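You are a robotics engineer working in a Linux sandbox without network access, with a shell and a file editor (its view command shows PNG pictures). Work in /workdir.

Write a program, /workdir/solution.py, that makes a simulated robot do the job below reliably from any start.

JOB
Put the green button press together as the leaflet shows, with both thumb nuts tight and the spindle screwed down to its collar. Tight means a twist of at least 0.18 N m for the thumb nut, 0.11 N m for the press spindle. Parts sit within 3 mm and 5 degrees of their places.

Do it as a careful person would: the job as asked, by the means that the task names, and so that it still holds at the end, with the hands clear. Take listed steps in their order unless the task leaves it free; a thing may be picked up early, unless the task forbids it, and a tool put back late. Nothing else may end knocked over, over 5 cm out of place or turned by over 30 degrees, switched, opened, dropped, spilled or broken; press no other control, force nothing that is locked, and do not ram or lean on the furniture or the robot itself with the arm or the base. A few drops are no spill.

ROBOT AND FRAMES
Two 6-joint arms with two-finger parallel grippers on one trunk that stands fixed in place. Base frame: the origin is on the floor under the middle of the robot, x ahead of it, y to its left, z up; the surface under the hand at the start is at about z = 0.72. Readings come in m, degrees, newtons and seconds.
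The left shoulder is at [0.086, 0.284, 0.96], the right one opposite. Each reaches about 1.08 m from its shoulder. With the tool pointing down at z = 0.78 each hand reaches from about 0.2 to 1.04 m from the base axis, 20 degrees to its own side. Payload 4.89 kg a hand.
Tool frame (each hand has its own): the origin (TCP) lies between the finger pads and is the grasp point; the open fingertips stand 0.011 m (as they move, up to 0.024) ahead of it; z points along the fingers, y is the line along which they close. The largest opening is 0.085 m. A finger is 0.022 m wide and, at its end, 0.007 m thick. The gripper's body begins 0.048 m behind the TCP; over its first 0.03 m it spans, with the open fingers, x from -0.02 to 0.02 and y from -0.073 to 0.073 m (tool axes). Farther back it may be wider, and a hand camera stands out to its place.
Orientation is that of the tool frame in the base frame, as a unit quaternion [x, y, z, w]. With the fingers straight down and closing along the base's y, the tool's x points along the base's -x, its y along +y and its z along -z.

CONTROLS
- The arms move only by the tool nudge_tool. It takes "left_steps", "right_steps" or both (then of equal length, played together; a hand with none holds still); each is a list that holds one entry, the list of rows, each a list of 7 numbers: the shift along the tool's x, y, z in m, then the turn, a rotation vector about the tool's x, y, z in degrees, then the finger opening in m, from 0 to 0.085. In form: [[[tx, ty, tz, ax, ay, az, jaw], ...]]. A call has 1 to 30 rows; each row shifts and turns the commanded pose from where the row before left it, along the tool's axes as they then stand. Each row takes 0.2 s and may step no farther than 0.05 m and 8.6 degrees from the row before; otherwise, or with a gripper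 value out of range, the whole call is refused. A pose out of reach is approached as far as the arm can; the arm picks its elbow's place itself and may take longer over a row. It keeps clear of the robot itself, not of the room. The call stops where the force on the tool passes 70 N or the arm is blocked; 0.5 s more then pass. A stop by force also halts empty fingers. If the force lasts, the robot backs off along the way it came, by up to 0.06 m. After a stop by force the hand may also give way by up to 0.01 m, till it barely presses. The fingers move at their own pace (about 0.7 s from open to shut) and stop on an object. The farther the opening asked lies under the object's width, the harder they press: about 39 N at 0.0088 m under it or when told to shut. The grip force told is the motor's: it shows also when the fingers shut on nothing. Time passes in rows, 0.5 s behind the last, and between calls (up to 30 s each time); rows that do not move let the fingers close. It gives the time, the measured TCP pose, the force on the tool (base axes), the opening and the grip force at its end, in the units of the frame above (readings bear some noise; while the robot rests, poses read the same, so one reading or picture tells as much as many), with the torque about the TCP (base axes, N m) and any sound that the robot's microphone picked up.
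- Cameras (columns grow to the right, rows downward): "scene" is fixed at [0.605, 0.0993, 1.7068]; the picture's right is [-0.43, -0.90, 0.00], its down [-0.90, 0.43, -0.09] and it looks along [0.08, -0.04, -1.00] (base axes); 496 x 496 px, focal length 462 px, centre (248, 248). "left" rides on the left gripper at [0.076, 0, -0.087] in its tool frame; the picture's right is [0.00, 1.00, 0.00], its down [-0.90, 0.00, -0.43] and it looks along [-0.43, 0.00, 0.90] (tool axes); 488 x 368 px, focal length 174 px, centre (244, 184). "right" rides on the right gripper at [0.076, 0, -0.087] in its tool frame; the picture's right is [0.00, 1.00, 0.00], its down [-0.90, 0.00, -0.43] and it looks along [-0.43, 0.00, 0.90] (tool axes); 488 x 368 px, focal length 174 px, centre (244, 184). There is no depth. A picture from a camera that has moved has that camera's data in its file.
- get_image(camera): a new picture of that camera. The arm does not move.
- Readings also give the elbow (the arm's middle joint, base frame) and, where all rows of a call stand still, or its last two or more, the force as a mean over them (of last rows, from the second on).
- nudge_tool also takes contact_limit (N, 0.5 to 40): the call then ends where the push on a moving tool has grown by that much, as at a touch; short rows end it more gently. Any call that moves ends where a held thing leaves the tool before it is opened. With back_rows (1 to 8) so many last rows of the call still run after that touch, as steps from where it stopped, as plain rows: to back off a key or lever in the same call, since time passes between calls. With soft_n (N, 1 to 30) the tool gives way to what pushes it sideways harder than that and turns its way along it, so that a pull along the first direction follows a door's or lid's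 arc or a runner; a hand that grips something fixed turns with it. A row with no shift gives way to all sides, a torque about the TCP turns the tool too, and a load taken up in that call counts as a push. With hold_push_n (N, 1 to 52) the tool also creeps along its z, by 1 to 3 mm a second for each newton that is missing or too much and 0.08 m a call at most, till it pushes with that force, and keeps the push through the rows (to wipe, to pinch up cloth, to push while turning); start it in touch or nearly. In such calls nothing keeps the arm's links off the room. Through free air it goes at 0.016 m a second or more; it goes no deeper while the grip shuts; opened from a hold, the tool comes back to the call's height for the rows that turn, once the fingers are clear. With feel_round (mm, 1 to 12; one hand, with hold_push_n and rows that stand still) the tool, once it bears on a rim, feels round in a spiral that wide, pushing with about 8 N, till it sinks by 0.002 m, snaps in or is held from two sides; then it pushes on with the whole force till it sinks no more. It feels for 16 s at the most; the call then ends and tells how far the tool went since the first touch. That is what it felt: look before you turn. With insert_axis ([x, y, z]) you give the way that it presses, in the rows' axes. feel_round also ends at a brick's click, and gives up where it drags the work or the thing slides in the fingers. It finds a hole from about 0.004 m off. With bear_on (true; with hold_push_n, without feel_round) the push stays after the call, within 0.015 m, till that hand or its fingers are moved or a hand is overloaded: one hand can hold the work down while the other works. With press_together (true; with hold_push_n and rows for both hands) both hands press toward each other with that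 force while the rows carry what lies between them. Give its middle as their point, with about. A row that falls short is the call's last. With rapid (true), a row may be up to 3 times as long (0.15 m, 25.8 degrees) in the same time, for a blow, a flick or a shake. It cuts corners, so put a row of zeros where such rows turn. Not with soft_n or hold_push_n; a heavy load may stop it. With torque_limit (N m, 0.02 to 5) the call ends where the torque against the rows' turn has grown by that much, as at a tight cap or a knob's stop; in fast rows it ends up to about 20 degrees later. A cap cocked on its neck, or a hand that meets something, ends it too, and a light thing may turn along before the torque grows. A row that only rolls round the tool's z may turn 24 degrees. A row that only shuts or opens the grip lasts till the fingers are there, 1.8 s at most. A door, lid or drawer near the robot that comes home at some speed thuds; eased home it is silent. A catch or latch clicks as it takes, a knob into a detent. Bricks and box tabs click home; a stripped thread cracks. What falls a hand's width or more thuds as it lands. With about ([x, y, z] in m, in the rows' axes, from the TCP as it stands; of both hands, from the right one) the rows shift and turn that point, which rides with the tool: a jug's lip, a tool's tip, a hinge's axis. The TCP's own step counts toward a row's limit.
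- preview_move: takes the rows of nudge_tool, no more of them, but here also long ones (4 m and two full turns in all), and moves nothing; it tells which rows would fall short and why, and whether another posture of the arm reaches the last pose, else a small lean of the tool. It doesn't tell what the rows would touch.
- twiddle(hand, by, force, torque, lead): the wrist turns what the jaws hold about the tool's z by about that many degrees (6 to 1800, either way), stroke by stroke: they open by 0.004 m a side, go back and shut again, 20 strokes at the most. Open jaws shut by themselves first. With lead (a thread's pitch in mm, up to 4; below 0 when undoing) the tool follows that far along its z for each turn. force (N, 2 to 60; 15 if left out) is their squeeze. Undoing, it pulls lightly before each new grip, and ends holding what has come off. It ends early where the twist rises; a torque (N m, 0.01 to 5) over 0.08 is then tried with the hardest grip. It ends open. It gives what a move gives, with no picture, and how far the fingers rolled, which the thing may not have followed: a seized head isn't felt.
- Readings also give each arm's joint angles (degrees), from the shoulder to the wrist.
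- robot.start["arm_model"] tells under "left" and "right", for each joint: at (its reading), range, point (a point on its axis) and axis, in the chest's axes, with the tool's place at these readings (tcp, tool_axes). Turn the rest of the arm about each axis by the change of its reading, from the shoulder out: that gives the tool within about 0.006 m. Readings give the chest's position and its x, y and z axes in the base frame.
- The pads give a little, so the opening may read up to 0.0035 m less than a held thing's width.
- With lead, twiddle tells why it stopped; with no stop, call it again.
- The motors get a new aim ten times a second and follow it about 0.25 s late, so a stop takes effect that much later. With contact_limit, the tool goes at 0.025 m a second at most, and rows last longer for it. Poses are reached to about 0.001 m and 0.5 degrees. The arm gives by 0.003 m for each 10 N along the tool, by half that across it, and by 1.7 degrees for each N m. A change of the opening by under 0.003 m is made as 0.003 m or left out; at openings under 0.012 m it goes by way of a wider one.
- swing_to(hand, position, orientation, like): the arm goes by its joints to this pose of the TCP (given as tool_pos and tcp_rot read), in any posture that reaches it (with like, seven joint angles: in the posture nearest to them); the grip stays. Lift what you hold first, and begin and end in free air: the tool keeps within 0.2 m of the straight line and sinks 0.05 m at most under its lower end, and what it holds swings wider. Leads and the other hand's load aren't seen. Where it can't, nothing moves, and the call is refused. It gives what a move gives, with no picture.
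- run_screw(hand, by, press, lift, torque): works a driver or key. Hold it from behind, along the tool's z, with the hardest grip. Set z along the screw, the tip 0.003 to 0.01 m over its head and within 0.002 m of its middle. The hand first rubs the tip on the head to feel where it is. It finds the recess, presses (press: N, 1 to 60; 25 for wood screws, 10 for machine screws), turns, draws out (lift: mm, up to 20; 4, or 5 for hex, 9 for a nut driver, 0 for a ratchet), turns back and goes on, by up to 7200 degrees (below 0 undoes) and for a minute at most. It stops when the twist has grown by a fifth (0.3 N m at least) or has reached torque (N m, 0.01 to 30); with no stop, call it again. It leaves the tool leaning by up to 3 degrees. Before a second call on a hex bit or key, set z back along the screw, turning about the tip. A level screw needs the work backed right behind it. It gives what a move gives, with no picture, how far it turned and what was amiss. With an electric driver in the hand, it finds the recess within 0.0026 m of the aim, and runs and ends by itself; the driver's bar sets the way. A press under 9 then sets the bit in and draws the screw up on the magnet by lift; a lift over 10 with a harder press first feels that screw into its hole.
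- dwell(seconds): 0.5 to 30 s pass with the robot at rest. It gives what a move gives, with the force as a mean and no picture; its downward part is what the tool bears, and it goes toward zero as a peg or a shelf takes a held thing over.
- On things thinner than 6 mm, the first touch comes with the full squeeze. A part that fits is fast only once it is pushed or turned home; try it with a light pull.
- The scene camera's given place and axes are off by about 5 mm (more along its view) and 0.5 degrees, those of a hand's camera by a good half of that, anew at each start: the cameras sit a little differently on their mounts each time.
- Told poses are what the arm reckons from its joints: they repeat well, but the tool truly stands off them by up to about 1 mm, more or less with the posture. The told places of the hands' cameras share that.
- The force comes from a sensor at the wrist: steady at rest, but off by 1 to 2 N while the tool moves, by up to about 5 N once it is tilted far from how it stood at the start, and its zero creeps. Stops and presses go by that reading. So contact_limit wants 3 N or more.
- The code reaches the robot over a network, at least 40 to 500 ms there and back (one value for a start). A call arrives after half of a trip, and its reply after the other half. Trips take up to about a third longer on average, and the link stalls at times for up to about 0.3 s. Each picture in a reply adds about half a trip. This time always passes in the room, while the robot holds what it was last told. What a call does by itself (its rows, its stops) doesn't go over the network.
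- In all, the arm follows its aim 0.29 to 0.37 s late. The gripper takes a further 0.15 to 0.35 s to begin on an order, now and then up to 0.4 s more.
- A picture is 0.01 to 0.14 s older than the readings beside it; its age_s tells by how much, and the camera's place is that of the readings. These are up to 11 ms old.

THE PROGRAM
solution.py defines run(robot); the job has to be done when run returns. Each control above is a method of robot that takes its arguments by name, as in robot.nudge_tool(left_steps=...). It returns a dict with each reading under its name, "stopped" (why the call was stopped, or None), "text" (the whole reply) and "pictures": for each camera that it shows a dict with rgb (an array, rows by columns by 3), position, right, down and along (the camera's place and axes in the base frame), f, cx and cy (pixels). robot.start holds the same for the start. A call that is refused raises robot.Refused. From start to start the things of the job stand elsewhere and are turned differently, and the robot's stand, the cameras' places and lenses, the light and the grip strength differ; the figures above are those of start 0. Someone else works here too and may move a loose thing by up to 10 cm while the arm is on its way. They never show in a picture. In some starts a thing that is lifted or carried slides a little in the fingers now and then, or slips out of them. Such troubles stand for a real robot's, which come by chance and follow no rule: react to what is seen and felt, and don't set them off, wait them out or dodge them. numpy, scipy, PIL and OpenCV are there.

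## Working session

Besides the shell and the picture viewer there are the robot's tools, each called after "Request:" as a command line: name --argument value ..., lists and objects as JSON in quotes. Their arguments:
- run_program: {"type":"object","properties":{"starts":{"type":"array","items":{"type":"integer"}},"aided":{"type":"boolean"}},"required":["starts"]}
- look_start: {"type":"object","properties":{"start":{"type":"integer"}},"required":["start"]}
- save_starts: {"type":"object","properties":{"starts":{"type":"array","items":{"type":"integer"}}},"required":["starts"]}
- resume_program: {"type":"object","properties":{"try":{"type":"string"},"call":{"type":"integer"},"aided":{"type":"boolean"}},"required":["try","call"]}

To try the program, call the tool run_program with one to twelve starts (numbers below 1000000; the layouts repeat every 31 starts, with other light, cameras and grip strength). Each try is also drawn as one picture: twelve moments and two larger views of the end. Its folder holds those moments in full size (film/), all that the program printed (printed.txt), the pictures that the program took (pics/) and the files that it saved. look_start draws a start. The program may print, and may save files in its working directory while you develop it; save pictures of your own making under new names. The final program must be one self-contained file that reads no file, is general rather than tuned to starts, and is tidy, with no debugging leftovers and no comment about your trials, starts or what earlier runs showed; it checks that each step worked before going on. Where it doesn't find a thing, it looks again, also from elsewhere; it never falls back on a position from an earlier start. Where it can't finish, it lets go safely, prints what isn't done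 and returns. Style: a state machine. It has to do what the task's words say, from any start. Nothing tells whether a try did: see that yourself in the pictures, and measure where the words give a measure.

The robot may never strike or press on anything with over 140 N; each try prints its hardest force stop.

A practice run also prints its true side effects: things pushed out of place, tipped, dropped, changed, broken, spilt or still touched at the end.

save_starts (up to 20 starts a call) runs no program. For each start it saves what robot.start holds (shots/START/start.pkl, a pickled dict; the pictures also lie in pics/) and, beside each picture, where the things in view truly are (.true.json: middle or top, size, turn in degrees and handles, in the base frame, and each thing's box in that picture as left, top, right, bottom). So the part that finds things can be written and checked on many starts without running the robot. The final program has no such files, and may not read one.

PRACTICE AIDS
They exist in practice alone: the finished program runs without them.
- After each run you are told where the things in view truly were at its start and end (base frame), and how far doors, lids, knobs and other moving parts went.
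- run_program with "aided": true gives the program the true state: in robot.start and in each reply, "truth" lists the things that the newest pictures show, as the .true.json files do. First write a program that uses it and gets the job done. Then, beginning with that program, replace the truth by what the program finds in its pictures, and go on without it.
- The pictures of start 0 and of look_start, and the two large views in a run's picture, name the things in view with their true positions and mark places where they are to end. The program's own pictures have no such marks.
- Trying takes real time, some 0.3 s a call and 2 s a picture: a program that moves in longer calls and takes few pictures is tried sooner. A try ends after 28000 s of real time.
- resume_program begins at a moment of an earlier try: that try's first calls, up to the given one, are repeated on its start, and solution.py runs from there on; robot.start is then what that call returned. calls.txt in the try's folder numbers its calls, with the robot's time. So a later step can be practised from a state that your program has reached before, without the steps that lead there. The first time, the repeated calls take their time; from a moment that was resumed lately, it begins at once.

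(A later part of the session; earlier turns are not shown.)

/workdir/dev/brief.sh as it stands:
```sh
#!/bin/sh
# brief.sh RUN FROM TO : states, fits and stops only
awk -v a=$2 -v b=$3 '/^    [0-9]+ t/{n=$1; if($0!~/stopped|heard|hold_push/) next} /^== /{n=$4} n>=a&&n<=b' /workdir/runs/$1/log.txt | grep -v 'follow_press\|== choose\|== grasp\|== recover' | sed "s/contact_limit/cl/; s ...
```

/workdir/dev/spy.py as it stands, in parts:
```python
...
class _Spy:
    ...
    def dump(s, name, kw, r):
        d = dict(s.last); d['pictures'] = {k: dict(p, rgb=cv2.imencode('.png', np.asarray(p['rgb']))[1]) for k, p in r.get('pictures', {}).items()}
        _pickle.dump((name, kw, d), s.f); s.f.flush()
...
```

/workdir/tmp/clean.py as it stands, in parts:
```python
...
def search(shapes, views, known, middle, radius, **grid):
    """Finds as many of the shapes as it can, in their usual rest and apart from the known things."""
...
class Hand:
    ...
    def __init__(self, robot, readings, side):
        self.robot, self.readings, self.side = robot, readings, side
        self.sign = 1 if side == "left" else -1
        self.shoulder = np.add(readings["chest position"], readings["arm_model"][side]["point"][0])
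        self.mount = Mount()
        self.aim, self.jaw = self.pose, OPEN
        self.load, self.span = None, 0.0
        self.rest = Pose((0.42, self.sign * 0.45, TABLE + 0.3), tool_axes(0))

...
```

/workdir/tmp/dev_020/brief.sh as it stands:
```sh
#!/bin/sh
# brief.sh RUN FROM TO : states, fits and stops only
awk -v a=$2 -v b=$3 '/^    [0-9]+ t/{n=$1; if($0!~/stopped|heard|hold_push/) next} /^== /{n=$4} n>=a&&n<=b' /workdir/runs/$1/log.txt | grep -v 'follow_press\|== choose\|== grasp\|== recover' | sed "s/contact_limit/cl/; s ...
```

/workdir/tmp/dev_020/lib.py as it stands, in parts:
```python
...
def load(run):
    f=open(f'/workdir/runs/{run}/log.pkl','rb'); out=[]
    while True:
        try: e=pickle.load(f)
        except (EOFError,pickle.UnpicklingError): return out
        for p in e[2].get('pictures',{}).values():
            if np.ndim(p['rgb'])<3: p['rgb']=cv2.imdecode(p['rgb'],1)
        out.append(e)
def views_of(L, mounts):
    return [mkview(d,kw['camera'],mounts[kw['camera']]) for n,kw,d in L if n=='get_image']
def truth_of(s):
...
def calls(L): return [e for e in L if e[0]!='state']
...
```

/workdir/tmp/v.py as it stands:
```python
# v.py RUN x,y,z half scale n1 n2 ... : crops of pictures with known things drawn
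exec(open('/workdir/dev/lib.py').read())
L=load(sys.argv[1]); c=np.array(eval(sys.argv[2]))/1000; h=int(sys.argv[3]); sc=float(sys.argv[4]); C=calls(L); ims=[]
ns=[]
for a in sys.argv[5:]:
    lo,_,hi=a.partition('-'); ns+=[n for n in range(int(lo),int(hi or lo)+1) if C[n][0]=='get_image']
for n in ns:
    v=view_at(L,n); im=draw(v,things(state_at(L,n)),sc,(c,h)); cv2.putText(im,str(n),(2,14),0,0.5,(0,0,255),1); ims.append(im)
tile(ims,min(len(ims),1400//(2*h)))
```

View /workdir/tmp/m.png

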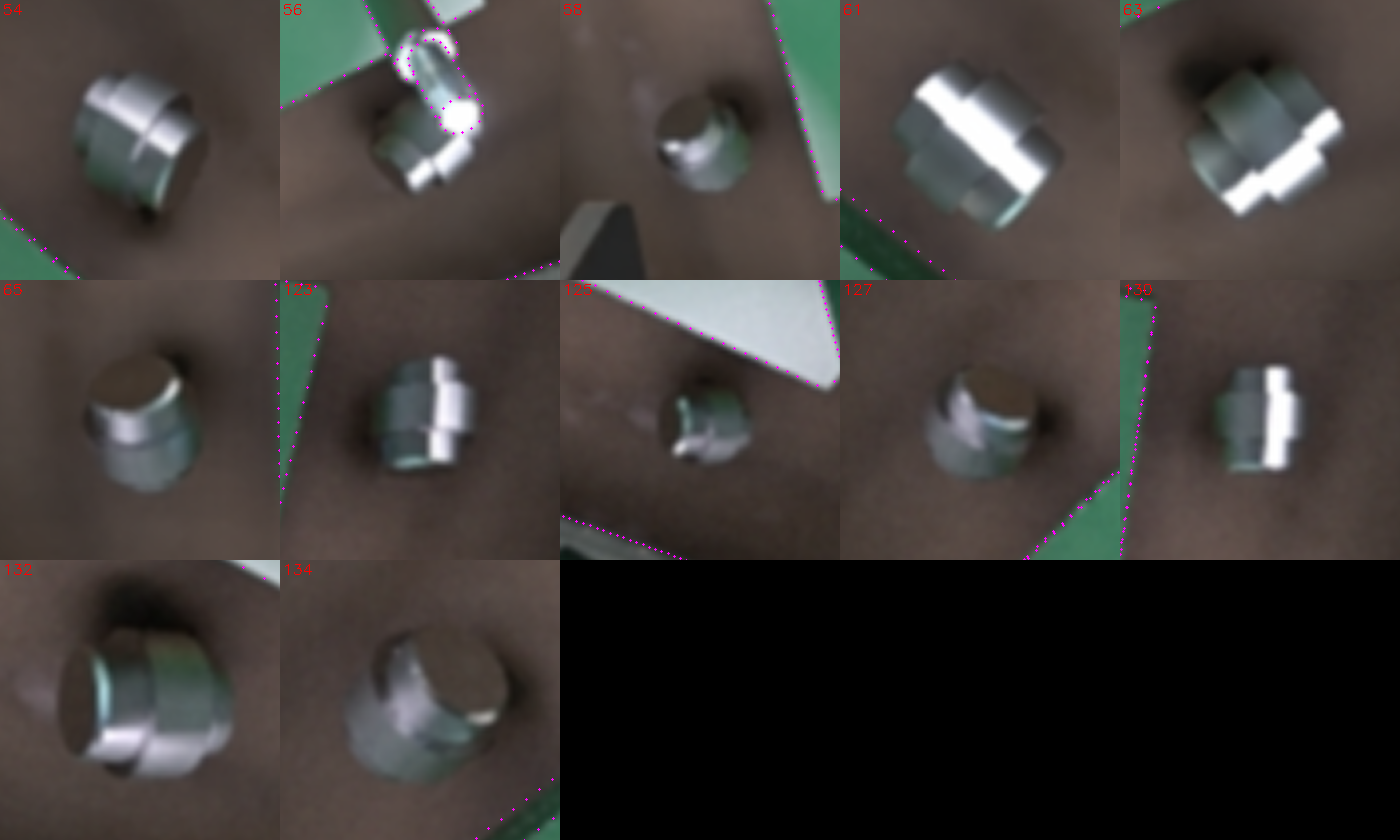

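```bash
cd /workdir && dev/brief.sh 025_start261 330 430 220 | grep -v take_stock | head -70; grep -n "^    3[5-9][0-9] t" runs/025_start261/log.txt | cut -c1-200 | sed -n 1,60p
```

```text
354 t801 l 24 {'tl': 0.21} p(812 84 876) F(0 0 0) w29 row 8: the torque grew by the amount asked
358 t807 l 30 {'tl': 0.21} p(813 84 876) F(2 -0 1) w30 row 2: the torque grew by the amount asked
== check 361 step 8
fit[find_on_press] thumb nut m0.70 at(813 84 855) d(0 0 0) r(0 0 -0)
fit[find_on_press] thumb nut m0.55 at(811 84 859) d(-1 -0 -0) r(-0 0 -0)
== approach 365 step 9 tilt 72 direct True w47 lean 30/45 cost 2.6
fit[approach] press spindle m0.01 at(856 -224 735) d(0 -0 0) r(0 0 -0)
!!  approach Trouble('the press spindle is not where it was')
== look_near 370 step 9
strays press spindle 0.33(1128 -259 735)t72 0.16(1146 -206 735)t72
== examine 376 step 9
fit[examine] press spindle m0.30 at(1128 -259 735) d(-0 -0 0) r(-0 -0 -2)
fit[propped] press spindle m0.51 at(1122 -260 740) d(-6 -1 4) r(-6 -6 -10)
== approach 383 step 9 tilt 64 direct True w47 lean 51/76 cost 6.3
fit[approach] press spindle m0.53 at(1121 -260 740) d(-0 0 -0) r(0 -0 -1)
!!  grasp Trouble('the jaws missed the press spindle')
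== look_near 392 step 9
strays press spindle 0.51(1098 -247 735)t72 0.20(1139 -271 735)t72 0.18(1189 -344 735)t72 0.16(1180 -199 735)t72
== examine 398 step 9
fit[examine] press spindle m0.49 at(1098 -247 735) d(0 -0 -0) r(0 0 -0)
fit[propped] press spindle m0.51 at(1099 -247 735) d(0 0 -0) r(1 0 0)
== examine 405 step 9
fit[examine] press spindle m0.46 at(1099 -247 735) d(0 0 -0) r(0 0 0)
fit[propped] press spindle m0.50 at(1099 -247 734) d(0 -0 -0) r(1 0 -0)
== examine 412 step 9
fit[examine] press spindle m0.47 at(1099 -246 735) d(0 0 -0) r(0 0 -0)
fit[propped] press spindle m0.50 at(1099 -246 734) d(0 0 -0) r(1 0 0)
== examine 419 step 9
fit[examine] press spindle m0.48 at(1099 -247 735) d(-0 -0 -0) r(0 0 0)
fit[propped] press spindle m0.51 at(1099 -246 735) d(0 0 -0) r(1 0 0)
== give_up 426 step 9
435:    350 t790 l 24 {'torque_limit': 0.21} p(813.6 86.2 876.0) F(-0.6 5.2 1.2) M[0.05, 0.02, 0.01] w29.6 
436:    351 t792 l 1  p(813.6 86.3 875.9) F(-0.2 -0.2 1.1) M[0.04, 0.01, -0.01] w38.8 
437:    352 t797 l 24  p(813.2 83.8 876.3) F(0.4 -0.3 1.2) M[0.05, 0.09, 0.01] w38.8 
438:    353 t799 l 1  p(812.7 83.9 876.4) F(-2.3 0.4 1.3) M[0.07, 0.07, -0.01] w29.6 
439:    354 t801 l 24 {'torque_limit': 0.21} p(812.4 84.6 876.3) F(0.5 0.2 0.8) M[0.09, 0.07, -0.13] w29.6 stopped in row 8 (left hand): the torque grew by the amount asked; the commanded pose is now 
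440:    355 t803 l 1  p(812.3 84.6 876.3) F(0.5 -0.4 1.1) M[0.09, 0.1, 0.0] w38.4 
441:    356 t805 l 7  p(812.7 83.8 876.2) F(0.2 -0.2 0.9) M[0.03, 0.05, -0.01] w38.4 
442:    357 t806 l 1  p(813.0 83.7 876.4) F(3.7 -1.2 0.5) M[0.03, -0.01, 0.0] w30.0 
443:    358 t807 l 30 {'torque_limit': 0.21} p(813.0 84.1 876.3) F(2.1 -0.1 1.1) M[0.08, 0.14, -0.27] w30.0 stopped in row 2 (left hand): the torque grew by the amount asked; the commanded pose is now
444:    359 t814 l 30  p(812.3 84.2 876.0) F(-3.1 2.6 1.6) M[0.03, 0.04, 0.23] w30.0 
445:    360 t816 l 1  p(812.3 84.3 876.0) F(0.2 -0.4 0.9) M[0.07, 0.07, 0.0] w38.8 
446:    361 t817 l 3  p(812.8 83.8 906.5) F(0.1 -0.5 1.1) M[0.07, 0.06, -0.02] w38.8 
448:    362 t819 l 5  p(817.2 156.5 913.6) F(-0.2 -0.7 1.4) M[0.1, -0.02, -0.02] w85.2 
449:    364 t820 l 5  p(812.6 83.6 913.4) F(-0.2 -0.1 1.3) M[0.05, 0.02, 0.02] w85.2 
455:    366 t825 l 17  p(416.9 445.4 1020.4) F(-0.2 -0.2 0.7) M[0.07, 0.0, 0.0] w85.2 
456:    367 t829 r 19  p(887.1 -251.0 817.2) F(-0.6 -0.6 -0.2) M[0.09, -0.07, -0.03] w85.2 
460:    369 t830 r 1  p(887.1 -251.0 817.3) F(-0.4 -0.3 0.0) M[0.05, -0.06, -0.01] w85.2 
461:    370 t832 r 4  p(887.1 -250.9 877.3) F(-0.5 -1.2 -0.5) M[0.2, -0.09, -0.08] w85.2 
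463:    371 t836 r 18  p(889.6 -251.5 906.9) F(-0.1 0.1 -0.1) M[-0.03, -0.02, 0.03] w85.2 
464:    373 t841 r 21  p(890.0 -250.8 908.6) F(0.3 0.0 -0.8) M[0.03, 0.03, 0.02] w85.2 
465:    375 t846 r 21  p(890.4 -251.5 906.2) F(0.0 -0.2 -0.1) M[0.0, 0.0, 0.0] w85.2 
469:    377 t860 r 30  p(944.9 -282.8 906.5) F(-0.2 0.1 -0.3) M[-0.01, -0.03, 0.01] w85.2 
470:    378 t863 r 8  p(950.5 -286.4 787.1) F(-0.2 0.2 -0.1) M[-0.04, -0.04, 0.01] w85.2 
471:    380 t869 r 26  p(1013.8 -276.1 788.9) F(0.3 -0.2 -0.6) M[0.04, 0.0, 0.04] w85.2 
472:    382 t875 r 26  p(950.2 -286.4 786.6) F(0.2 -0.3 0.0) M[0.06, 0.03, 0.01] w85.2 
477:    384 t885 r 30  p(1090.2 -288.0 924.8) F(1.3 -0.7 -1.0) M[0.12, 0.06, 0.14] w85.2 
478:    385 t888 r 11  p(1121.1 -289.5 823.7) F(1.4 -0.9 -1.2) M[0.13, -0.01, 0.17] w85.2 
481:    387 t890 r 3  p(1121.1 -289.4 823.8) F(1.3 -0.9 -1.3) M[0.14, -0.05, 0.18] w60.0 
482:    388 t891 r 3  p(1117.6 -290.7 822.8) F(1.2 -1.1 -1.3) M[0.18, -0.05, 0.19] w60.0 
483:    389 t894 r 6 {'contact_limit': 8} p(1117.5 -290.0 763.3) F(1.4 -0.7 -1.7) M[0.14, -0.02, 0.18] w60.0 
484:    390 t896 r 1  p(1117.5 -290.2 763.1) F(1.5 -1.2 -1.5) M[0.16, -0.04, 0.21] w0.0 
487:    391 t898 r 1  p(1117.5 -290.2 763.2) F(1.1 -0.8 -1.7) M[0.14, -0.06, 0.18] w54.8 
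488:    392 t899 r 4  p(1117.9 -290.3 823.3) F(1.7 -0.8 -1.3) M[0.15, 0.0, 0.16] w54.8 
490:    393 t904 r 19  p(951.3 -309.8 906.9) F(0.4 0.1 -0.1) M[-0.01, 0.06, 0.02] w85.2 
491:    395 t909 r 21  p(1014.6 -302.3 909.3) F(0.5 -0.2 -0.9) M[0.04, 0.01, 0.04] w85.2 
492:    397 t914 r 21  p(952.0 -310.3 907.3) F(0.2 0.1 0.1) M[-0.02, 0.02, -0.01] w85.2 
496:    399 t927 r 30  p(945.8 -275.9 907.5) F(-0.1 -0.2 -0.3) M[0.02, -0.02, 0.01] w85.2 
```

```bash
cd /workdir && python3 tmp/v.py 025_start261 1110,-250,738 200 2 368-384 386 && sed -n 1,16p runs/025_start261/log.txt | cut -c1-300; grep "search 11" runs/025_start261/log.txt
```

```text
== find_base call 0 step 0
    1 t2 l 7  p(720.4 189.9 1030.0) F(-0.5 0.9 0.0) M[-0.11, -0.06, -0.04] w85.2 
    3 t4 r 7  p(719.6 -190.4 1029.7) F(-0.1 -0.5 -1.1) M[0.07, -0.07, 0.05] w85.2 
  fit[tried] press base m0.79 at(854.9 40.8 787.7) d(-0.0 0.0 -0.0) r(0.0 -0.0 0.0)
  fit[tried] press base m0.37 at(870.4 24.3 787.7) d(-1.0 1.0 -0.0) r(0.0 -0.0 0.0)
  fit[tried] press base m0.41 at(846.5 48.3 787.8) d(-0.0 -0.0 -0.0) r(0.0 -0.0 -0.0)
  fit[tried] press base m0.35 at(837.6 56.7 787.7) d(3.1 -3.1 0.0) r(0.0 -0.0 0.0)
  fit[tried] press base m0.23 at(805.0 212.4 787.7) d(0.0 0.0 -0.0) r(-0.0 -0.0 0.0)
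  fit[tried] press base m0.35 at(877.2 18.6 787.8) d(-0.4 0.4 -0.0) r(0.0 -0.0 0.0)
  fit[tried] press base m0.20 at(794.9 -25.5 787.8) d(-0.0 0.0 0.0) r(-0.0 0.0 0.0)
  fit[tried] press base m0.52 at(859.0 36.7 787.7) d(-0.0 0.0 -0.0) r(-0.0 -0.0 -0.0)
  fit[tried] press base m0.11 at(605.3 -9.9 787.7) d(0.1 -0.1 -0.0) r(-0.0 0.0 0.8)
  fit[tried] press base m0.20 at(751.6 220.9 787.7) d(0.0 0.0 -0.0) r(-0.0 0.0 -0.0)
  fit[tried] press base m0.79 at(854.9 40.8 787.7) d(-0.0 0.0 -0.0) r(0.0 -0.0 0.0)
  search 2 
== survey call 4 step 0
  search 11 ram plate:0.84(782.0 221.7 726.0) spindle block:0.80(1011.2 13.9 740.0) thumb nut:0.79(974.0 -49.5 727.5) thumb nut:0.78(746.6 -69.5 727.5) die ring:0.77(761.8 -179.6 730.8) press bridge:0.76(605.1 -13.8 730.0) die spring:0.71(551.5 111.9 746.0) upper die:0.71(974.0 -154.7 736.7) die spring:0.70(815.1 -138.9 746.0) lower die:0.58(693.8 97.7 736.8) press spindle:0.48(855.4 -224.3 735.7)
```

View /workdir/tmp/m.png

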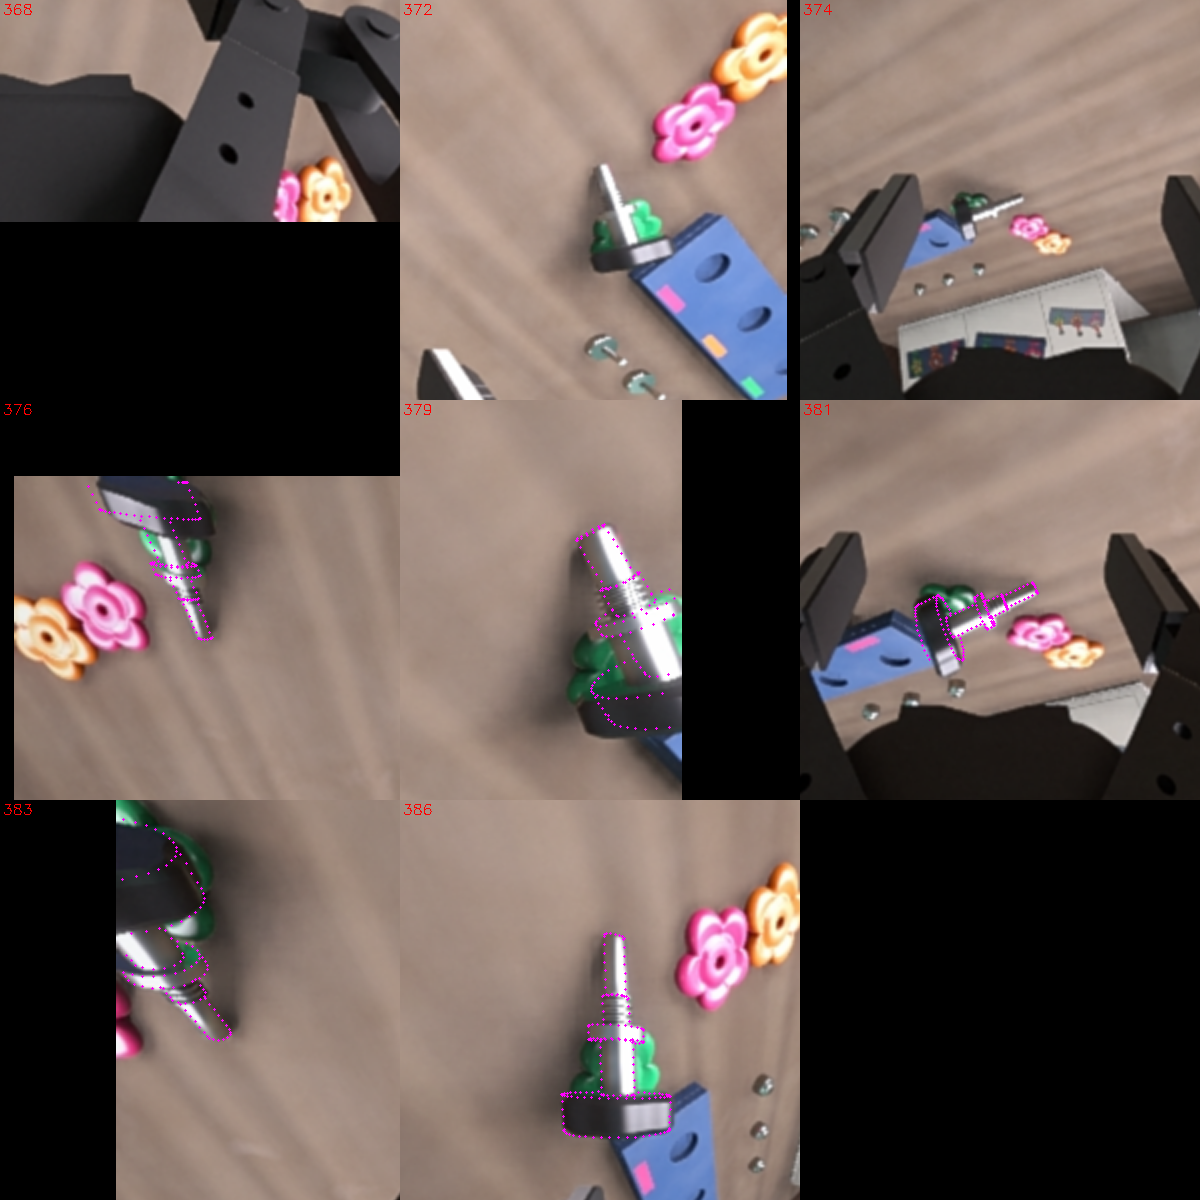

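View /workdir/runs/025_start261/film.png

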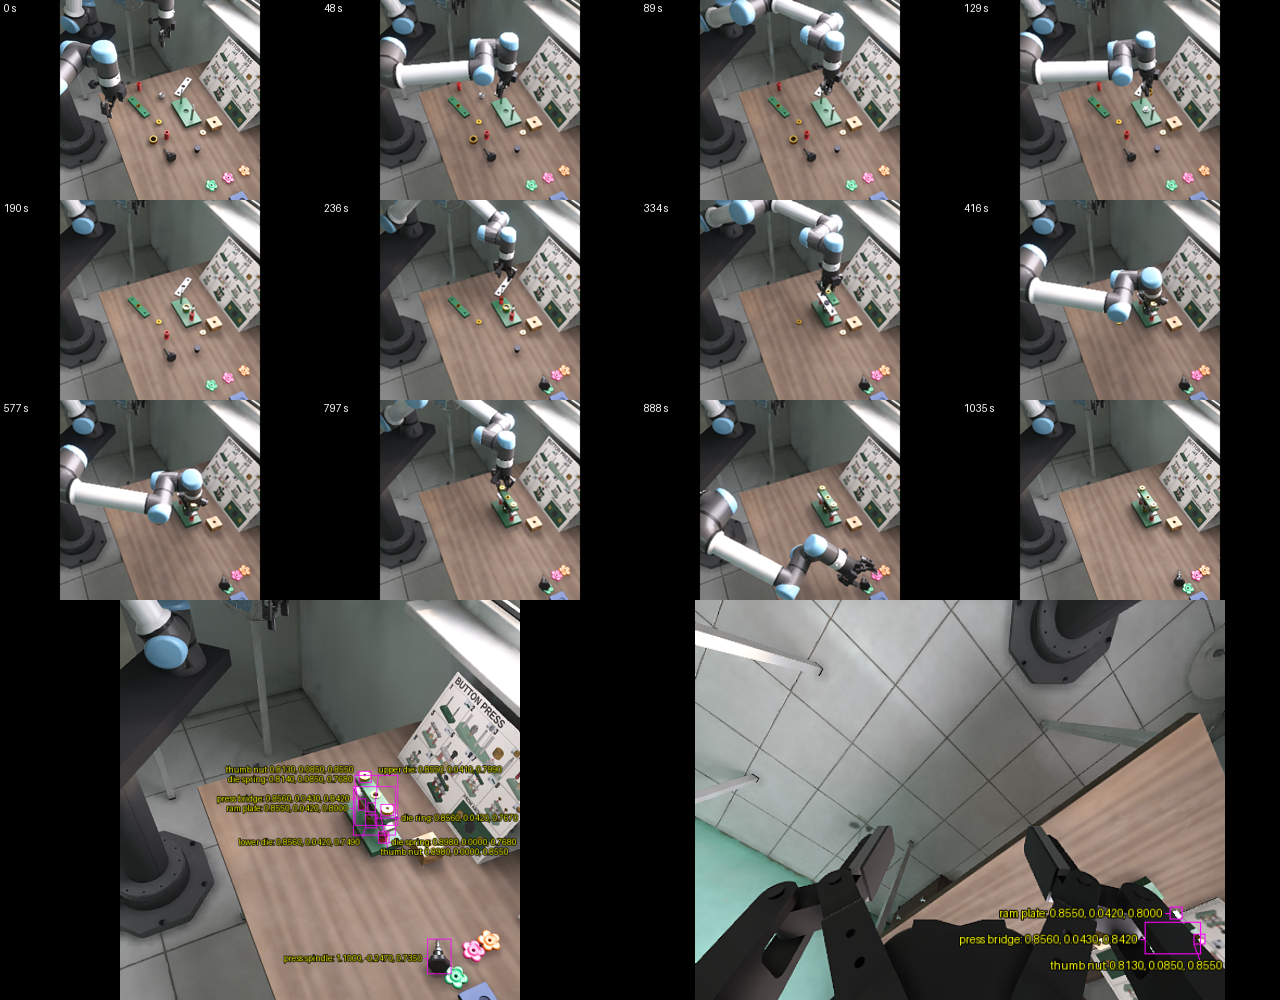

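```bash
cd /workdir && awk '/^    [0-9]+ t/{t=substr($2,2)+0} t>=184&&t<=226' runs/025_start261/log.txt | cut -c1-220; sed -n 16,40p runs/025_start261/log.txt | grep "search\|survey" | cut -c1-200; cat tmp/w1.py; ls runs/025_start261 runs/025_start261/film
```

```text
    89 t184 l 5  p(896.8 1.0 902.1) F(0.0 0.9 0.5) M[-0.09, 0.0, -0.05] w85.2 
  fit[follow_press] press base m0.67 at(854.7 42.8 787.7) d(0.1 0.1 0.0) r(-0.0 -0.0 -0.0)
  fit[find_on_press] die spring m0.67 at(897.3 0.4 768.0) d(0.2 -0.0 0.0) r(-0.0 -0.4 -0.0)
  fit[find_on_press] die spring m0.64 at(896.5 1.2 771.9) d(-0.6 0.8 -0.1) r(-0.6 -1.2 0.0)
  fit[find_on_press] die spring m0.42 at(897.7 -0.1 776.0) d(0.6 -0.5 0.0) r(0.7 0.5 0.0)
  fit[find_on_press] die spring m0.40 at(897.1 0.6 780.0) d(-0.0 0.2 -0.0) r(0.2 -0.3 0.0)
  fit[find_on_press] die spring m0.31 at(897.0 0.8 784.0) d(-0.2 0.4 -0.0) r(-0.3 -0.7 -0.0)
  fit[propped] die spring m0.67 at(897.4 0.3 768.6) d(0.1 -0.1 0.6) r(-0.6 -0.7 -0.0)
== choose call 90 step 3
== approach call 90 step 3 tilt 0 direct True w24 lean 8/8 cost 0.9
    91 t190 l 20  p(420.5 450.2 1021.3) F(-0.1 -0.5 0.7) M[0.07, -0.04, -0.01] w85.2 
    92 t194 r 18  p(813.0 -140.0 840.9) F(0.1 0.1 -0.7) M[-0.02, -0.01, 0.02] w85.2 
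  fit[approach] die spring m0.83 at(815.4 -138.8 746.0) d(0.2 0.0 -0.0) r(0.0 -0.0 0.0)
== grasp call 93 step 3
    94 t196 r 3  p(812.9 -140.0 841.0) F(0.3 0.3 -0.7) M[-0.05, 0.01, 0.03] w36.8 
    95 t198 r 3  p(813.9 -139.5 841.1) F(0.1 0.4 -0.7) M[-0.06, 0.0, 0.01] w36.8 
    96 t201 r 6 {'contact_limit': 8} p(813.5 -138.8 780.4) F(-0.4 0.0 -0.7) M[0.02, -0.06, 0.02] w36.8 
    97 t202 r 1  p(813.5 -138.8 780.4) F(-0.2 0.2 -0.6) M[-0.01, -0.03, 0.02] w23.6 
    98 t204 r 4  p(813.9 -138.7 840.6) F(0.2 -0.1 -1.5) M[0.02, 0.02, 0.03] w23.6 
== carry call 98 step 3
    99 t207 r 10  p(862.0 45.0 935.8) F(0.2 -0.5 -1.2) M[0.08, 0.0, 0.04] w23.6 
    101 t208 r 5  p(811.1 84.9 935.7) F(0.3 -0.2 -1.1) M[0.04, 0.01, 0.03] w23.6 
  fit[see_hold] die spring m0.77 at(3.0 -0.1 33.9) d(0.1 -0.1 -0.4) r(0.0 -0.8 -0.0)
  fit[follow_press] press base m0.84 at(855.6 42.1 787.7) d(0.9 -0.8 0.0) r(-0.0 0.0 0.0)
== insert call 102 step 3
    103 t210 r 4  p(812.5 84.5 935.1) F(0.3 -0.1 -1.8) M[0.03, 0.0, 0.04] w23.6 
    104 t212 r 3  p(811.6 84.1 923.9) F(0.2 0.1 -1.7) M[-0.01, -0.01, 0.02] w23.6 
    105 t217 r 12 {'contact_limit': 4} p(812.0 84.2 812.0) F(0.3 0.0 -1.1) M[0.0, 0.03, 0.03] w23.6 
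    106 t218 r 1  p(811.9 84.3 811.9) F(-0.1 0.3 -0.4) M[-0.03, -0.04, 0.03] w36.8 
    107 t220 r 5  p(812.1 84.2 931.6) F(0.4 -0.1 -0.6) M[0.04, 0.03, 0.02] w36.8 
== check call 107 step 3
    108 t222 r 5  p(869.7 45.3 900.7) F(0.2 0.3 -0.4) M[-0.05, 0.0, 0.01] w84.8 
    110 t224 r 5  p(813.9 84.9 901.0) F(0.5 -0.2 -0.8) M[0.04, 0.05, 0.02] w84.8 
  fit[follow_press] press base m0.75 at(855.6 41.9 787.7) d(-0.0 -0.2 -0.0) r(-0.0 0.0 0.0)
  fit[find_on_press] die spring m0.72 at(813.5 84.5 768.0) d(0.4 0.3 0.0) r(0.2 -0.0 -0.0)
  fit[find_on_press] die spring m0.67 at(812.9 83.8 772.0) d(-0.2 -0.5 -0.0) r(0.5 -0.5 0.0)
  fit[find_on_press] die spring m0.50 at(812.6 83.1 775.9) d(-0.6 -1.2 -0.1) r(1.0 -0.5 -0.0)
  fit[find_on_press] die spring m0.39 at(813.5 84.4 780.0) d(0.3 0.2 -0.0) r(-0.2 0.0 -0.0)
  fit[find_on_press] die spring m0.34 at(813.2 84.0 784.0) d(0.0 -0.3 -0.0) r(0.5 -0.4 0.0)
  fit[propped] die spring m0.71 at(813.6 84.7 768.9) d(0.1 0.1 0.9) r(0.7 -0.5 -0.0)
== choose call 111 step 4
== approach call 111 step 4 tilt 0 direct True w36 lean 0/0 cost 0.7
== survey call 4 step 0
  fit[survey] press base m0.79 at(855.4 42.3 787.7) d(-0.0 -0.0 -0.0) r(-0.0 -0.0 0.0)
  search 2 leaflet:0.64(997.7 175.5 720.0)
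  search 11 ram plate:0.84(782.0 221.7 726.0) spindle block:0.80(1011.2 13.9 740.0) thumb nut:0.79(974.0 -49.5 727.5) thumb nut:0.78(746.6 -69.5 727.5) die ring:0.77(761.8 -179.6 730.8) press bridge:0
exec(open('/workdir/dev/lib.py').read())
def touch(run,n):
    L=load(run); C=calls(L); d=C[n][2]; side='left' if 'left_steps' in C[n][1] else 'right'
    tool=Pose(d[side+'_tool_pos'],Rotation.from_quat(d[side+'_tcp_rot']).as_matrix()); g=gripper(round(d[side+'_width'],3))
    K=things(state_at(L,n-1)); out=[]
    for t in K:
        loc=tool.inverse()(t.skin); D=np.maximum.reduceat(loc@g.normals.T-g.offsets,g.firsts,axis=1); i,j=np.unravel_index(D.argmin(),D.shape)
        if D[i,j]<.02: out.append(f'{t.shape.name} {D[i,j]*1000:.1f} solid{j} at{(loc[i]*1000).round()}')
    c=tool(g.corners); k=c[:,2].argmin()
    F=np.array(d[side+'_contact_force'])-C[n-1][2][side+'_contact_force']; M=np.array(d[side+'_moment'])-C[n-1][2][side+'_moment']
    print(run,n,side,'table',round((c[k,2]-TABLE)*1000,1),(g.corners[k]*1000).round(),out,'F',F@tool.R,'M',M@tool.R,'arm',(np.cross(F,M)/(F@F)@tool.R*1000).round())
for a in sys.argv[1:]:
    r,n=a.split(':'); touch(r,int(n))
runs/025_start261:
calls.txt
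film
film.png
log.pkl
log.txt
pics
printed.txt
solution.py

runs/025_start261/film:
00_0s.png
01_48s.png
02_89s.png
03_129s.png
04_190s.png
05_236s.png
06_334s.png
07_416s.png
08_577s.png
09_797s.png
10_888s.png
11_1035s.png
```

```bash
cd /workdir && python3 tmp/v.py 025_start261 900,-200,738 230 1.2 85-111
```

```text
(no output)
```

View /workdir/tmp/m.png

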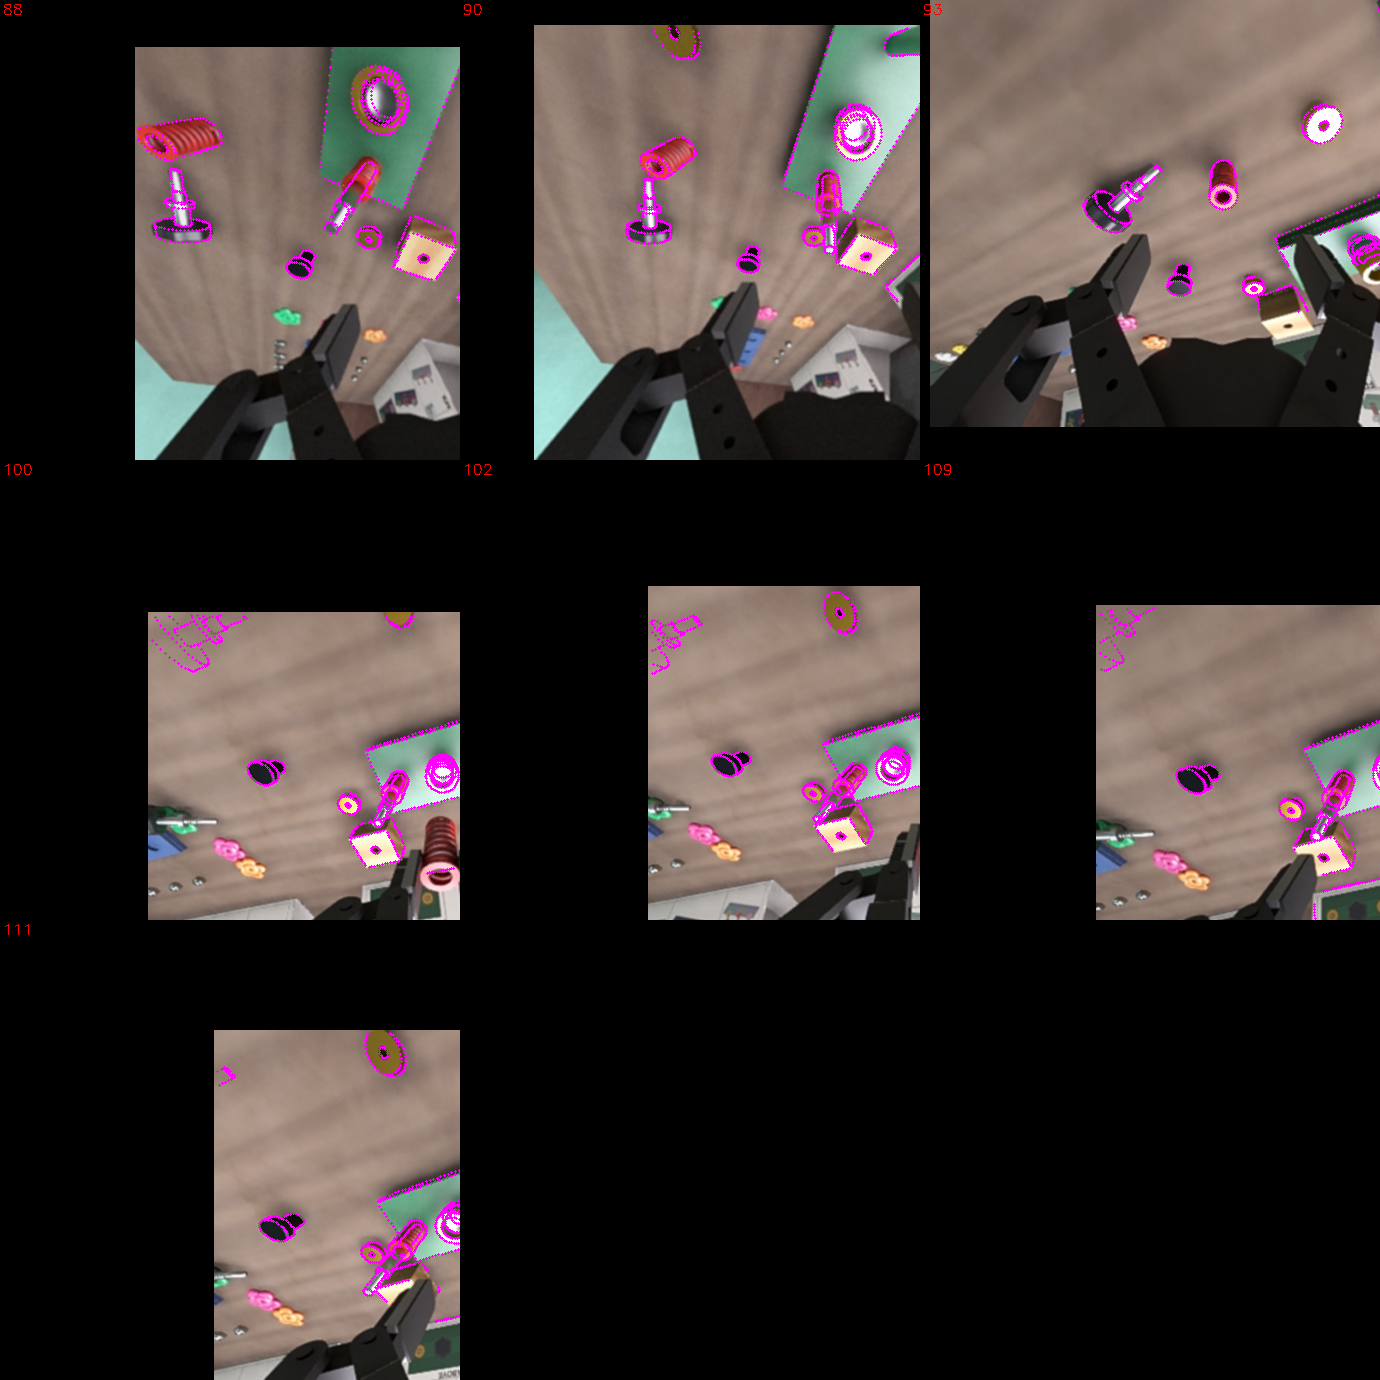

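```bash
cd /workdir && for r in 223 229 244 246; do echo "#### $r"; grep -v "follow_press\|take_stock\|find_on_press\|tried" runs/025_start$r/log.txt | grep -B7 -A3 '^!!' | cut -c1-190; done; grep "search 11" runs/025_start244/log.txt
```

```text
#### 223
== approach call 156 step 6 tilt 0 direct True w36 lean 0/0 cost 0.7
    157 t326 r 18  p(421.3 -450.3 1021.1) F(-0.2 0.0 -0.2) M[0.0, -0.01, 0.01] w85.1 
    158 t331 l 21  p(905.2 192.5 806.0) F(-0.4 0.1 0.0) M[-0.05, -0.05, 0.02] w85.1 
  fit[approach] press bridge m0.73 at(905.6 192.3 730.0) d(0.2 0.0 0.0) r(-0.0 -0.0 0.1)
== grasp call 159 step 6
    160 t333 l 3  p(905.2 192.5 806.1) F(-0.4 0.4 0.2) M[-0.09, -0.05, 0.02] w49.3 
    161 t336 l 7 {'contact_limit': 8} p(905.7 192.3 751.6) F(-1.0 0.0 0.9) M[-0.06, -0.03, 0.02] w49.7 stopped in row 7 (left hand): the force on the tool changed by as much as was asked; th
!!  grasp Trouble('something is in the way of the press bridge')
== recover call 161 step 6
    162 t338 l 1  p(905.7 192.3 751.6) F(-0.2 0.5 -0.3) M[-0.08, -0.06, 0.03] w57.7 
    163 t340 l 4  p(905.5 192.4 811.0) F(-0.1 -0.1 -0.4) M[-0.02, -0.01, 0.02] w57.7 
#### 229
== approach call 22 step 0 tilt 0 direct True w34 lean 0/0 cost 0.6
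    23 t69 r 15  p(598.0 -183.0 816.0) F(0.1 -0.1 0.0) M[0.01, 0.01, 0.01] w85.3 
  fit[approach] lower die m0.64 at(598.3 -183.5 736.7) d(-0.2 0.0 0.0) r(0.0 0.0 -0.0)
== grasp call 24 step 0
    25 t71 r 3  p(597.9 -183.0 816.1) F(0.2 -0.2 0.1) M[0.02, 0.03, 0.0] w47.3 
    26 t74 r 7 {'contact_limit': 8} p(598.2 -182.9 755.8) F(0.0 0.2 0.3) M[-0.04, -0.01, 0.0] w47.3 
    27 t75 r 1  p(598.1 -182.9 755.7) F(0.0 0.4 0.3) M[-0.06, -0.01, 0.0] w0.0 
!!  grasp Trouble('the jaws missed the lower die')
== recover call 27 step 0
    28 t77 r 1  p(598.1 -182.9 755.7) F(-0.2 -0.1 0.6) M[0.0, -0.04, 0.01] w42.2 
    29 t79 r 4  p(598.2 -183.0 815.6) F(0.2 0.1 -0.2) M[-0.02, 0.01, -0.01] w42.2 
#### 244
    150 t338 l 5  p(842.3 79.2 898.7) F(0.1 0.3 -0.1) M[-0.04, 0.01, 0.0] w85.3 
    152 t340 l 5  p(785.4 34.1 899.1) F(0.4 0.6 0.2) M[-0.07, 0.06, -0.01] w85.3 
  fit[propped] die spring m0.60 at(785.6 32.5 768.5) d(0.4 -0.5 0.5) r(-1.4 -0.9 0.0)
== choose call 153 step 4
== approach call 153 step 4 tilt 0 direct True w36 lean 0/0 cost 0.6
    154 t345 l 13  p(602.2 199.5 805.3) F(0.4 0.2 0.2) M[-0.03, 0.04, 0.0] w85.3 
  fit[approach] ram plate m0.00 at(602.6 199.5 726.0) d(0.3 0.2 0.0) r(-0.0 -0.0 -1.4)
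!!  approach Trouble('the ram plate is not where it was')
== recover call 155 step 4
    156 t346 l 1  p(602.2 199.5 805.4) F(0.2 0.1 0.6) M[-0.02, 0.02, -0.01] w85.3 
    157 t348 l 4  p(602.2 199.4 865.0) F(0.3 0.2 -0.1) M[-0.03, 0.03, -0.01] w85.3 
--
    399 t969 r 6 {'contact_limit': 8} p(647.4 -184.2 756.2) F(1.7 -1.4 0.4) M[0.21, 0.18, 0.11] w60.4 
    400 t971 r 1  p(647.3 -184.2 756.2) F(1.5 -1.6 0.7) M[0.23, 0.17, 0.12] w46.7 
    401 t973 r 4  p(647.3 -184.3 816.4) F(1.9 -0.4 -1.5) M[0.08, 0.12, -0.02] w46.7 
== carry call 401 step 9
    402 t978 r 22  p(756.6 -95.8 966.1) F(-2.1 -0.6 -0.8) M[0.03, -0.23, -0.17] w46.7 
    404 t980 r 5  p(788.1 -30.9 965.8) F(-2.7 -0.9 -0.4) M[0.03, -0.31, -0.23] w46.7 
  fit[see_hold] press spindle m0.23 at(-18.6 0.0 43.1) d(-0.2 0.0 1.2) r(0.0 -0.2 0.0)
!!  carry Trouble('the press spindle has shifted in the fingers')
== recover call 405 step 9
    406 t982 r 4  p(788.4 -31.1 1025.2) F(-3.6 -0.5 -1.1) M[0.05, -0.39, -0.24] w46.7 
== set_down call 406 step 9
#### 246
  fit[approach] upper die m0.72 at(803.1 -298.9 736.8) d(-0.0 0.1 0.0) r(0.0 0.0 0.0)
== grasp call 123 step 5
    124 t289 r 3  p(801.9 -297.0 825.2) F(0.3 -0.4 -0.2) M[0.06, 0.04, 0.01] w43.6 
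    125 t291 r 3  p(803.4 -298.8 826.4) F(0.4 -0.6 -0.2) M[0.09, 0.04, 0.0] w43.6 
    126 t295 r 6 {'contact_limit': 8} p(803.3 -299.8 766.3) F(1.1 -0.3 0.4) M[0.05, 0.16, 0.03] w43.6 
    127 t297 r 1  p(803.4 -299.3 766.5) F(0.5 -0.8 0.6) M[0.19, 0.09, 0.01] w30.0 
    128 t298 r 4  p(802.9 -299.1 827.0) F(0.4 -0.4 -1.2) M[0.06, 0.05, 0.02] w0.0 stopped in row 4 (right hand): the held thing left the tool; the commanded pose is now the measured one
!!  grasp Trouble('the upper die slipped out of the fingers')
== recover call 128 step 5
    129 t300 r 1  p(802.9 -299.1 826.8) F(0.4 -0.6 -1.3) M[0.09, 0.05, 0.01] w38.0 
    130 t302 r 4  p(802.9 -299.1 886.6) F(0.6 -0.4 0.1) M[0.07, 0.09, -0.01] w38.0 
--
== approach call 143 step 5 tilt 180 direct False w30 lean 45/59 cost 5.7
    144 t357 r 30  p(784.5 -376.7 807.2) F(1.1 -0.6 -2.9) M[0.05, -0.18, 0.06] w85.3 
    145 t359 r 1  p(784.6 -376.8 807.1) F(1.2 -0.7 -2.9) M[0.07, -0.17, 0.07] w85.3 
  fit[approach] upper die m0.65 at(799.9 -376.7 736.8) d(2.5 -0.0 0.0) r(-0.0 0.0 0.0)
== grasp call 146 step 5
    147 t362 r 3  p(786.8 -376.8 807.0) F(0.5 -1.1 -3.4) M[0.08, -0.3, 0.11] w43.6 
    148 t365 r 6 {'contact_limit': 8} p(786.8 -377.0 751.1) F(1.3 -1.1 -1.2) M[0.03, -0.18, 0.12] w43.6 stopped in row 6 (right hand): the force on the tool changed by as much as was asked; 
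!!  grasp Trouble('something is in the way of the upper die')
== recover call 148 step 5
    149 t367 r 1  p(786.8 -377.0 751.1) F(0.9 -1.1 -2.7) M[0.07, -0.2, 0.12] w51.6 
    150 t369 r 4  p(787.1 -377.1 810.5) F(0.1 -0.7 -3.9) M[0.04, -0.39, 0.06] w51.6 
--
== approach call 163 step 5 tilt 180 direct False w30 lean 45/59 cost 5.7
    164 t426 r 30  p(785.0 -376.9 807.2) F(1.5 -0.2 -2.8) M[0.01, -0.13, 0.03] w85.3 
    165 t427 r 1  p(785.0 -377.0 807.4) F(1.7 -0.5 -2.9) M[0.04, -0.12, 0.07] w85.3 
  fit[approach] upper die m0.66 at(799.5 -376.6 736.8) d(2.1 -0.0 0.0) r(-0.0 -0.0 0.0)
== grasp call 166 step 5
    167 t430 r 3  p(787.1 -377.2 807.1) F(1.0 -0.7 -4.0) M[0.06, -0.3, 0.07] w42.8 
    168 t434 r 6 {'contact_limit': 8} p(786.5 -377.0 751.3) F(1.2 -0.6 -2.4) M[-0.02, -0.3, 0.05] w42.8 stopped in row 6 (right hand): the force on the tool changed by as much as was asked; 
!!  grasp Trouble('something is in the way of the upper die')
== recover call 168 step 5
    169 t436 r 1  p(786.5 -377.1 751.3) F(0.6 -0.5 -3.8) M[0.03, -0.32, 0.06] w50.8 
    170 t437 r 4  p(786.7 -377.0 810.6) F(0.8 -1.5 -3.6) M[0.12, -0.3, 0.13] w50.8 
  search 11 thumb nut:0.78(895.8 -87.8 727.5) spindle block:0.76(875.2 -155.4 740.0) ram plate:0.76(602.4 199.1 726.0) press bridge:0.72(871.8 194.1 730.0) thumb nut:0.68(682.3 -102.6 727.5) die spring:0.67(711.6 93.6 746.0) upper die:0.66(639.0 74.0 736.7) die spring:0.63(594.0 -20.8 746.0) die ring:0.57(960.1 -332.9 730.7) press spindle:0.39(689.0 -189.3 735.7)
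```

```bash
cd /workdir && cat > tmp/x1.py <<'EOF'
# collects all examine calls of the logs -> tmp/exam.pkl
exec(open('/workdir/dev/lib.py').read())
import re
out=[]
for d in sorted(glob.glob('/workdir/runs/02[0-9]_*')):
    run=os.path.basename(d)
    if not os.path.exists(d+'/log.txt'): continue
    txt=open(d+'/log.txt').read()
    blocks=[b for b in txt.split('== ') if b.startswith('examine')]
    if not blocks: continue
    L=load(run); C=calls(L)
    for b in blocks:
        n=int(b.split()[2]); m=re.search(r'fit\[examine\] (.*?) m([\d.]+) at\((.*?)\)',b)
        if not m: continue
        ns=[]; k=n+1
        while k<len(C) and len(ns)<3:
            if C[k][0]=='get_image': ns.append(k)
            k+=1
        st=[d for a,nm,d in L if a=='state' and nm=='examine' and d['n']==n][-1]
        mid=np.array(m.group(3).split(),float)/1000
        nxt=txt[txt.index('== examine call %d '%n)+10:].split('== ')[2].split()[0]
        out.append(dict(run=run,n=n,part=m.group(1),mid=mid,st=st,pics=[(C[k][1]['camera'],{kk:v for kk,v in C[k][2].items() if kk!='arm_model'}) for k in ns],next=nxt))
pickle.dump(out,open('/workdir/tmp/exam.pkl','wb')); print(len(out))
import collections; print(collections.Counter((o['part'],o['next']) for o in out))
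EOF
time python3 tmp/x1.py
```

```text
Traceback (most recent call last):
  File "/workdir/tmp/x1.py", line 21, in <module>
    nxt=txt[txt.index('== examine call %d '%n)+10:].split('== ')[2].split()[0]
        ~~~~~~~~~~~~~~~~~~~~~~~~~~~~~~~~~~~~~~~~~~~~~~~~~~~~~~~~^^^
IndexError: list index out of range

real	0m2.439s
user	0m2.377s
sys	0m0.161s
```

```bash
cd /workdir && sed -i "s/\.split('== ')\[2\]\.split()\[0\]/.split('== ')[1:3][-1].split()[0]/" tmp/x1.py && time python3 tmp/x1.py; ls -la tmp/exam.pkl
```

```text
382
Counter({('lower die', 'approach'): 70, ('thumb nut', 'approach'): 52, ('die spring', 'approach'): 43, ('upper die', 'approach'): 39, ('press spindle', 'approach'): 30, ('lower die', 'examine'): 27, ('die ring', 'approach'): 22, ('lower die', 'seek'): 17, ('ram plate', 'approach'): 16, ('press bridge', 'approach'): 9, ('upper die', 'examine'): 9, ('upper die', 'seek'): 6, ('die ring', 'examine'): 6, ('die spring', 'examine'): 4, ('thumb nut', 'choose'): 4, ('die ring', 'choose'): 4, ('press spindle', 'examine'): 4, ('die ring', 'give_up'): 3, ('press spindle', 'seek'): 3, ('press spindle', 'choose'): 3, ('lower die', 'give_up'): 2, ('thumb nut', 'give_up'): 2, ('die ring', 'seek'): 2, ('press spindle', 'give_up'): 2, ('die spring', 'choose'): 1, ('die spring', 'give_up'): 1, ('upper die', 'give_up'): 1})
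-rw-r--r-- 1 agent agent 622902942 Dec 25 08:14 tmp/exam.pkl
real	0m27.277s
user	0m25.146s
sys	0m2.006s
```

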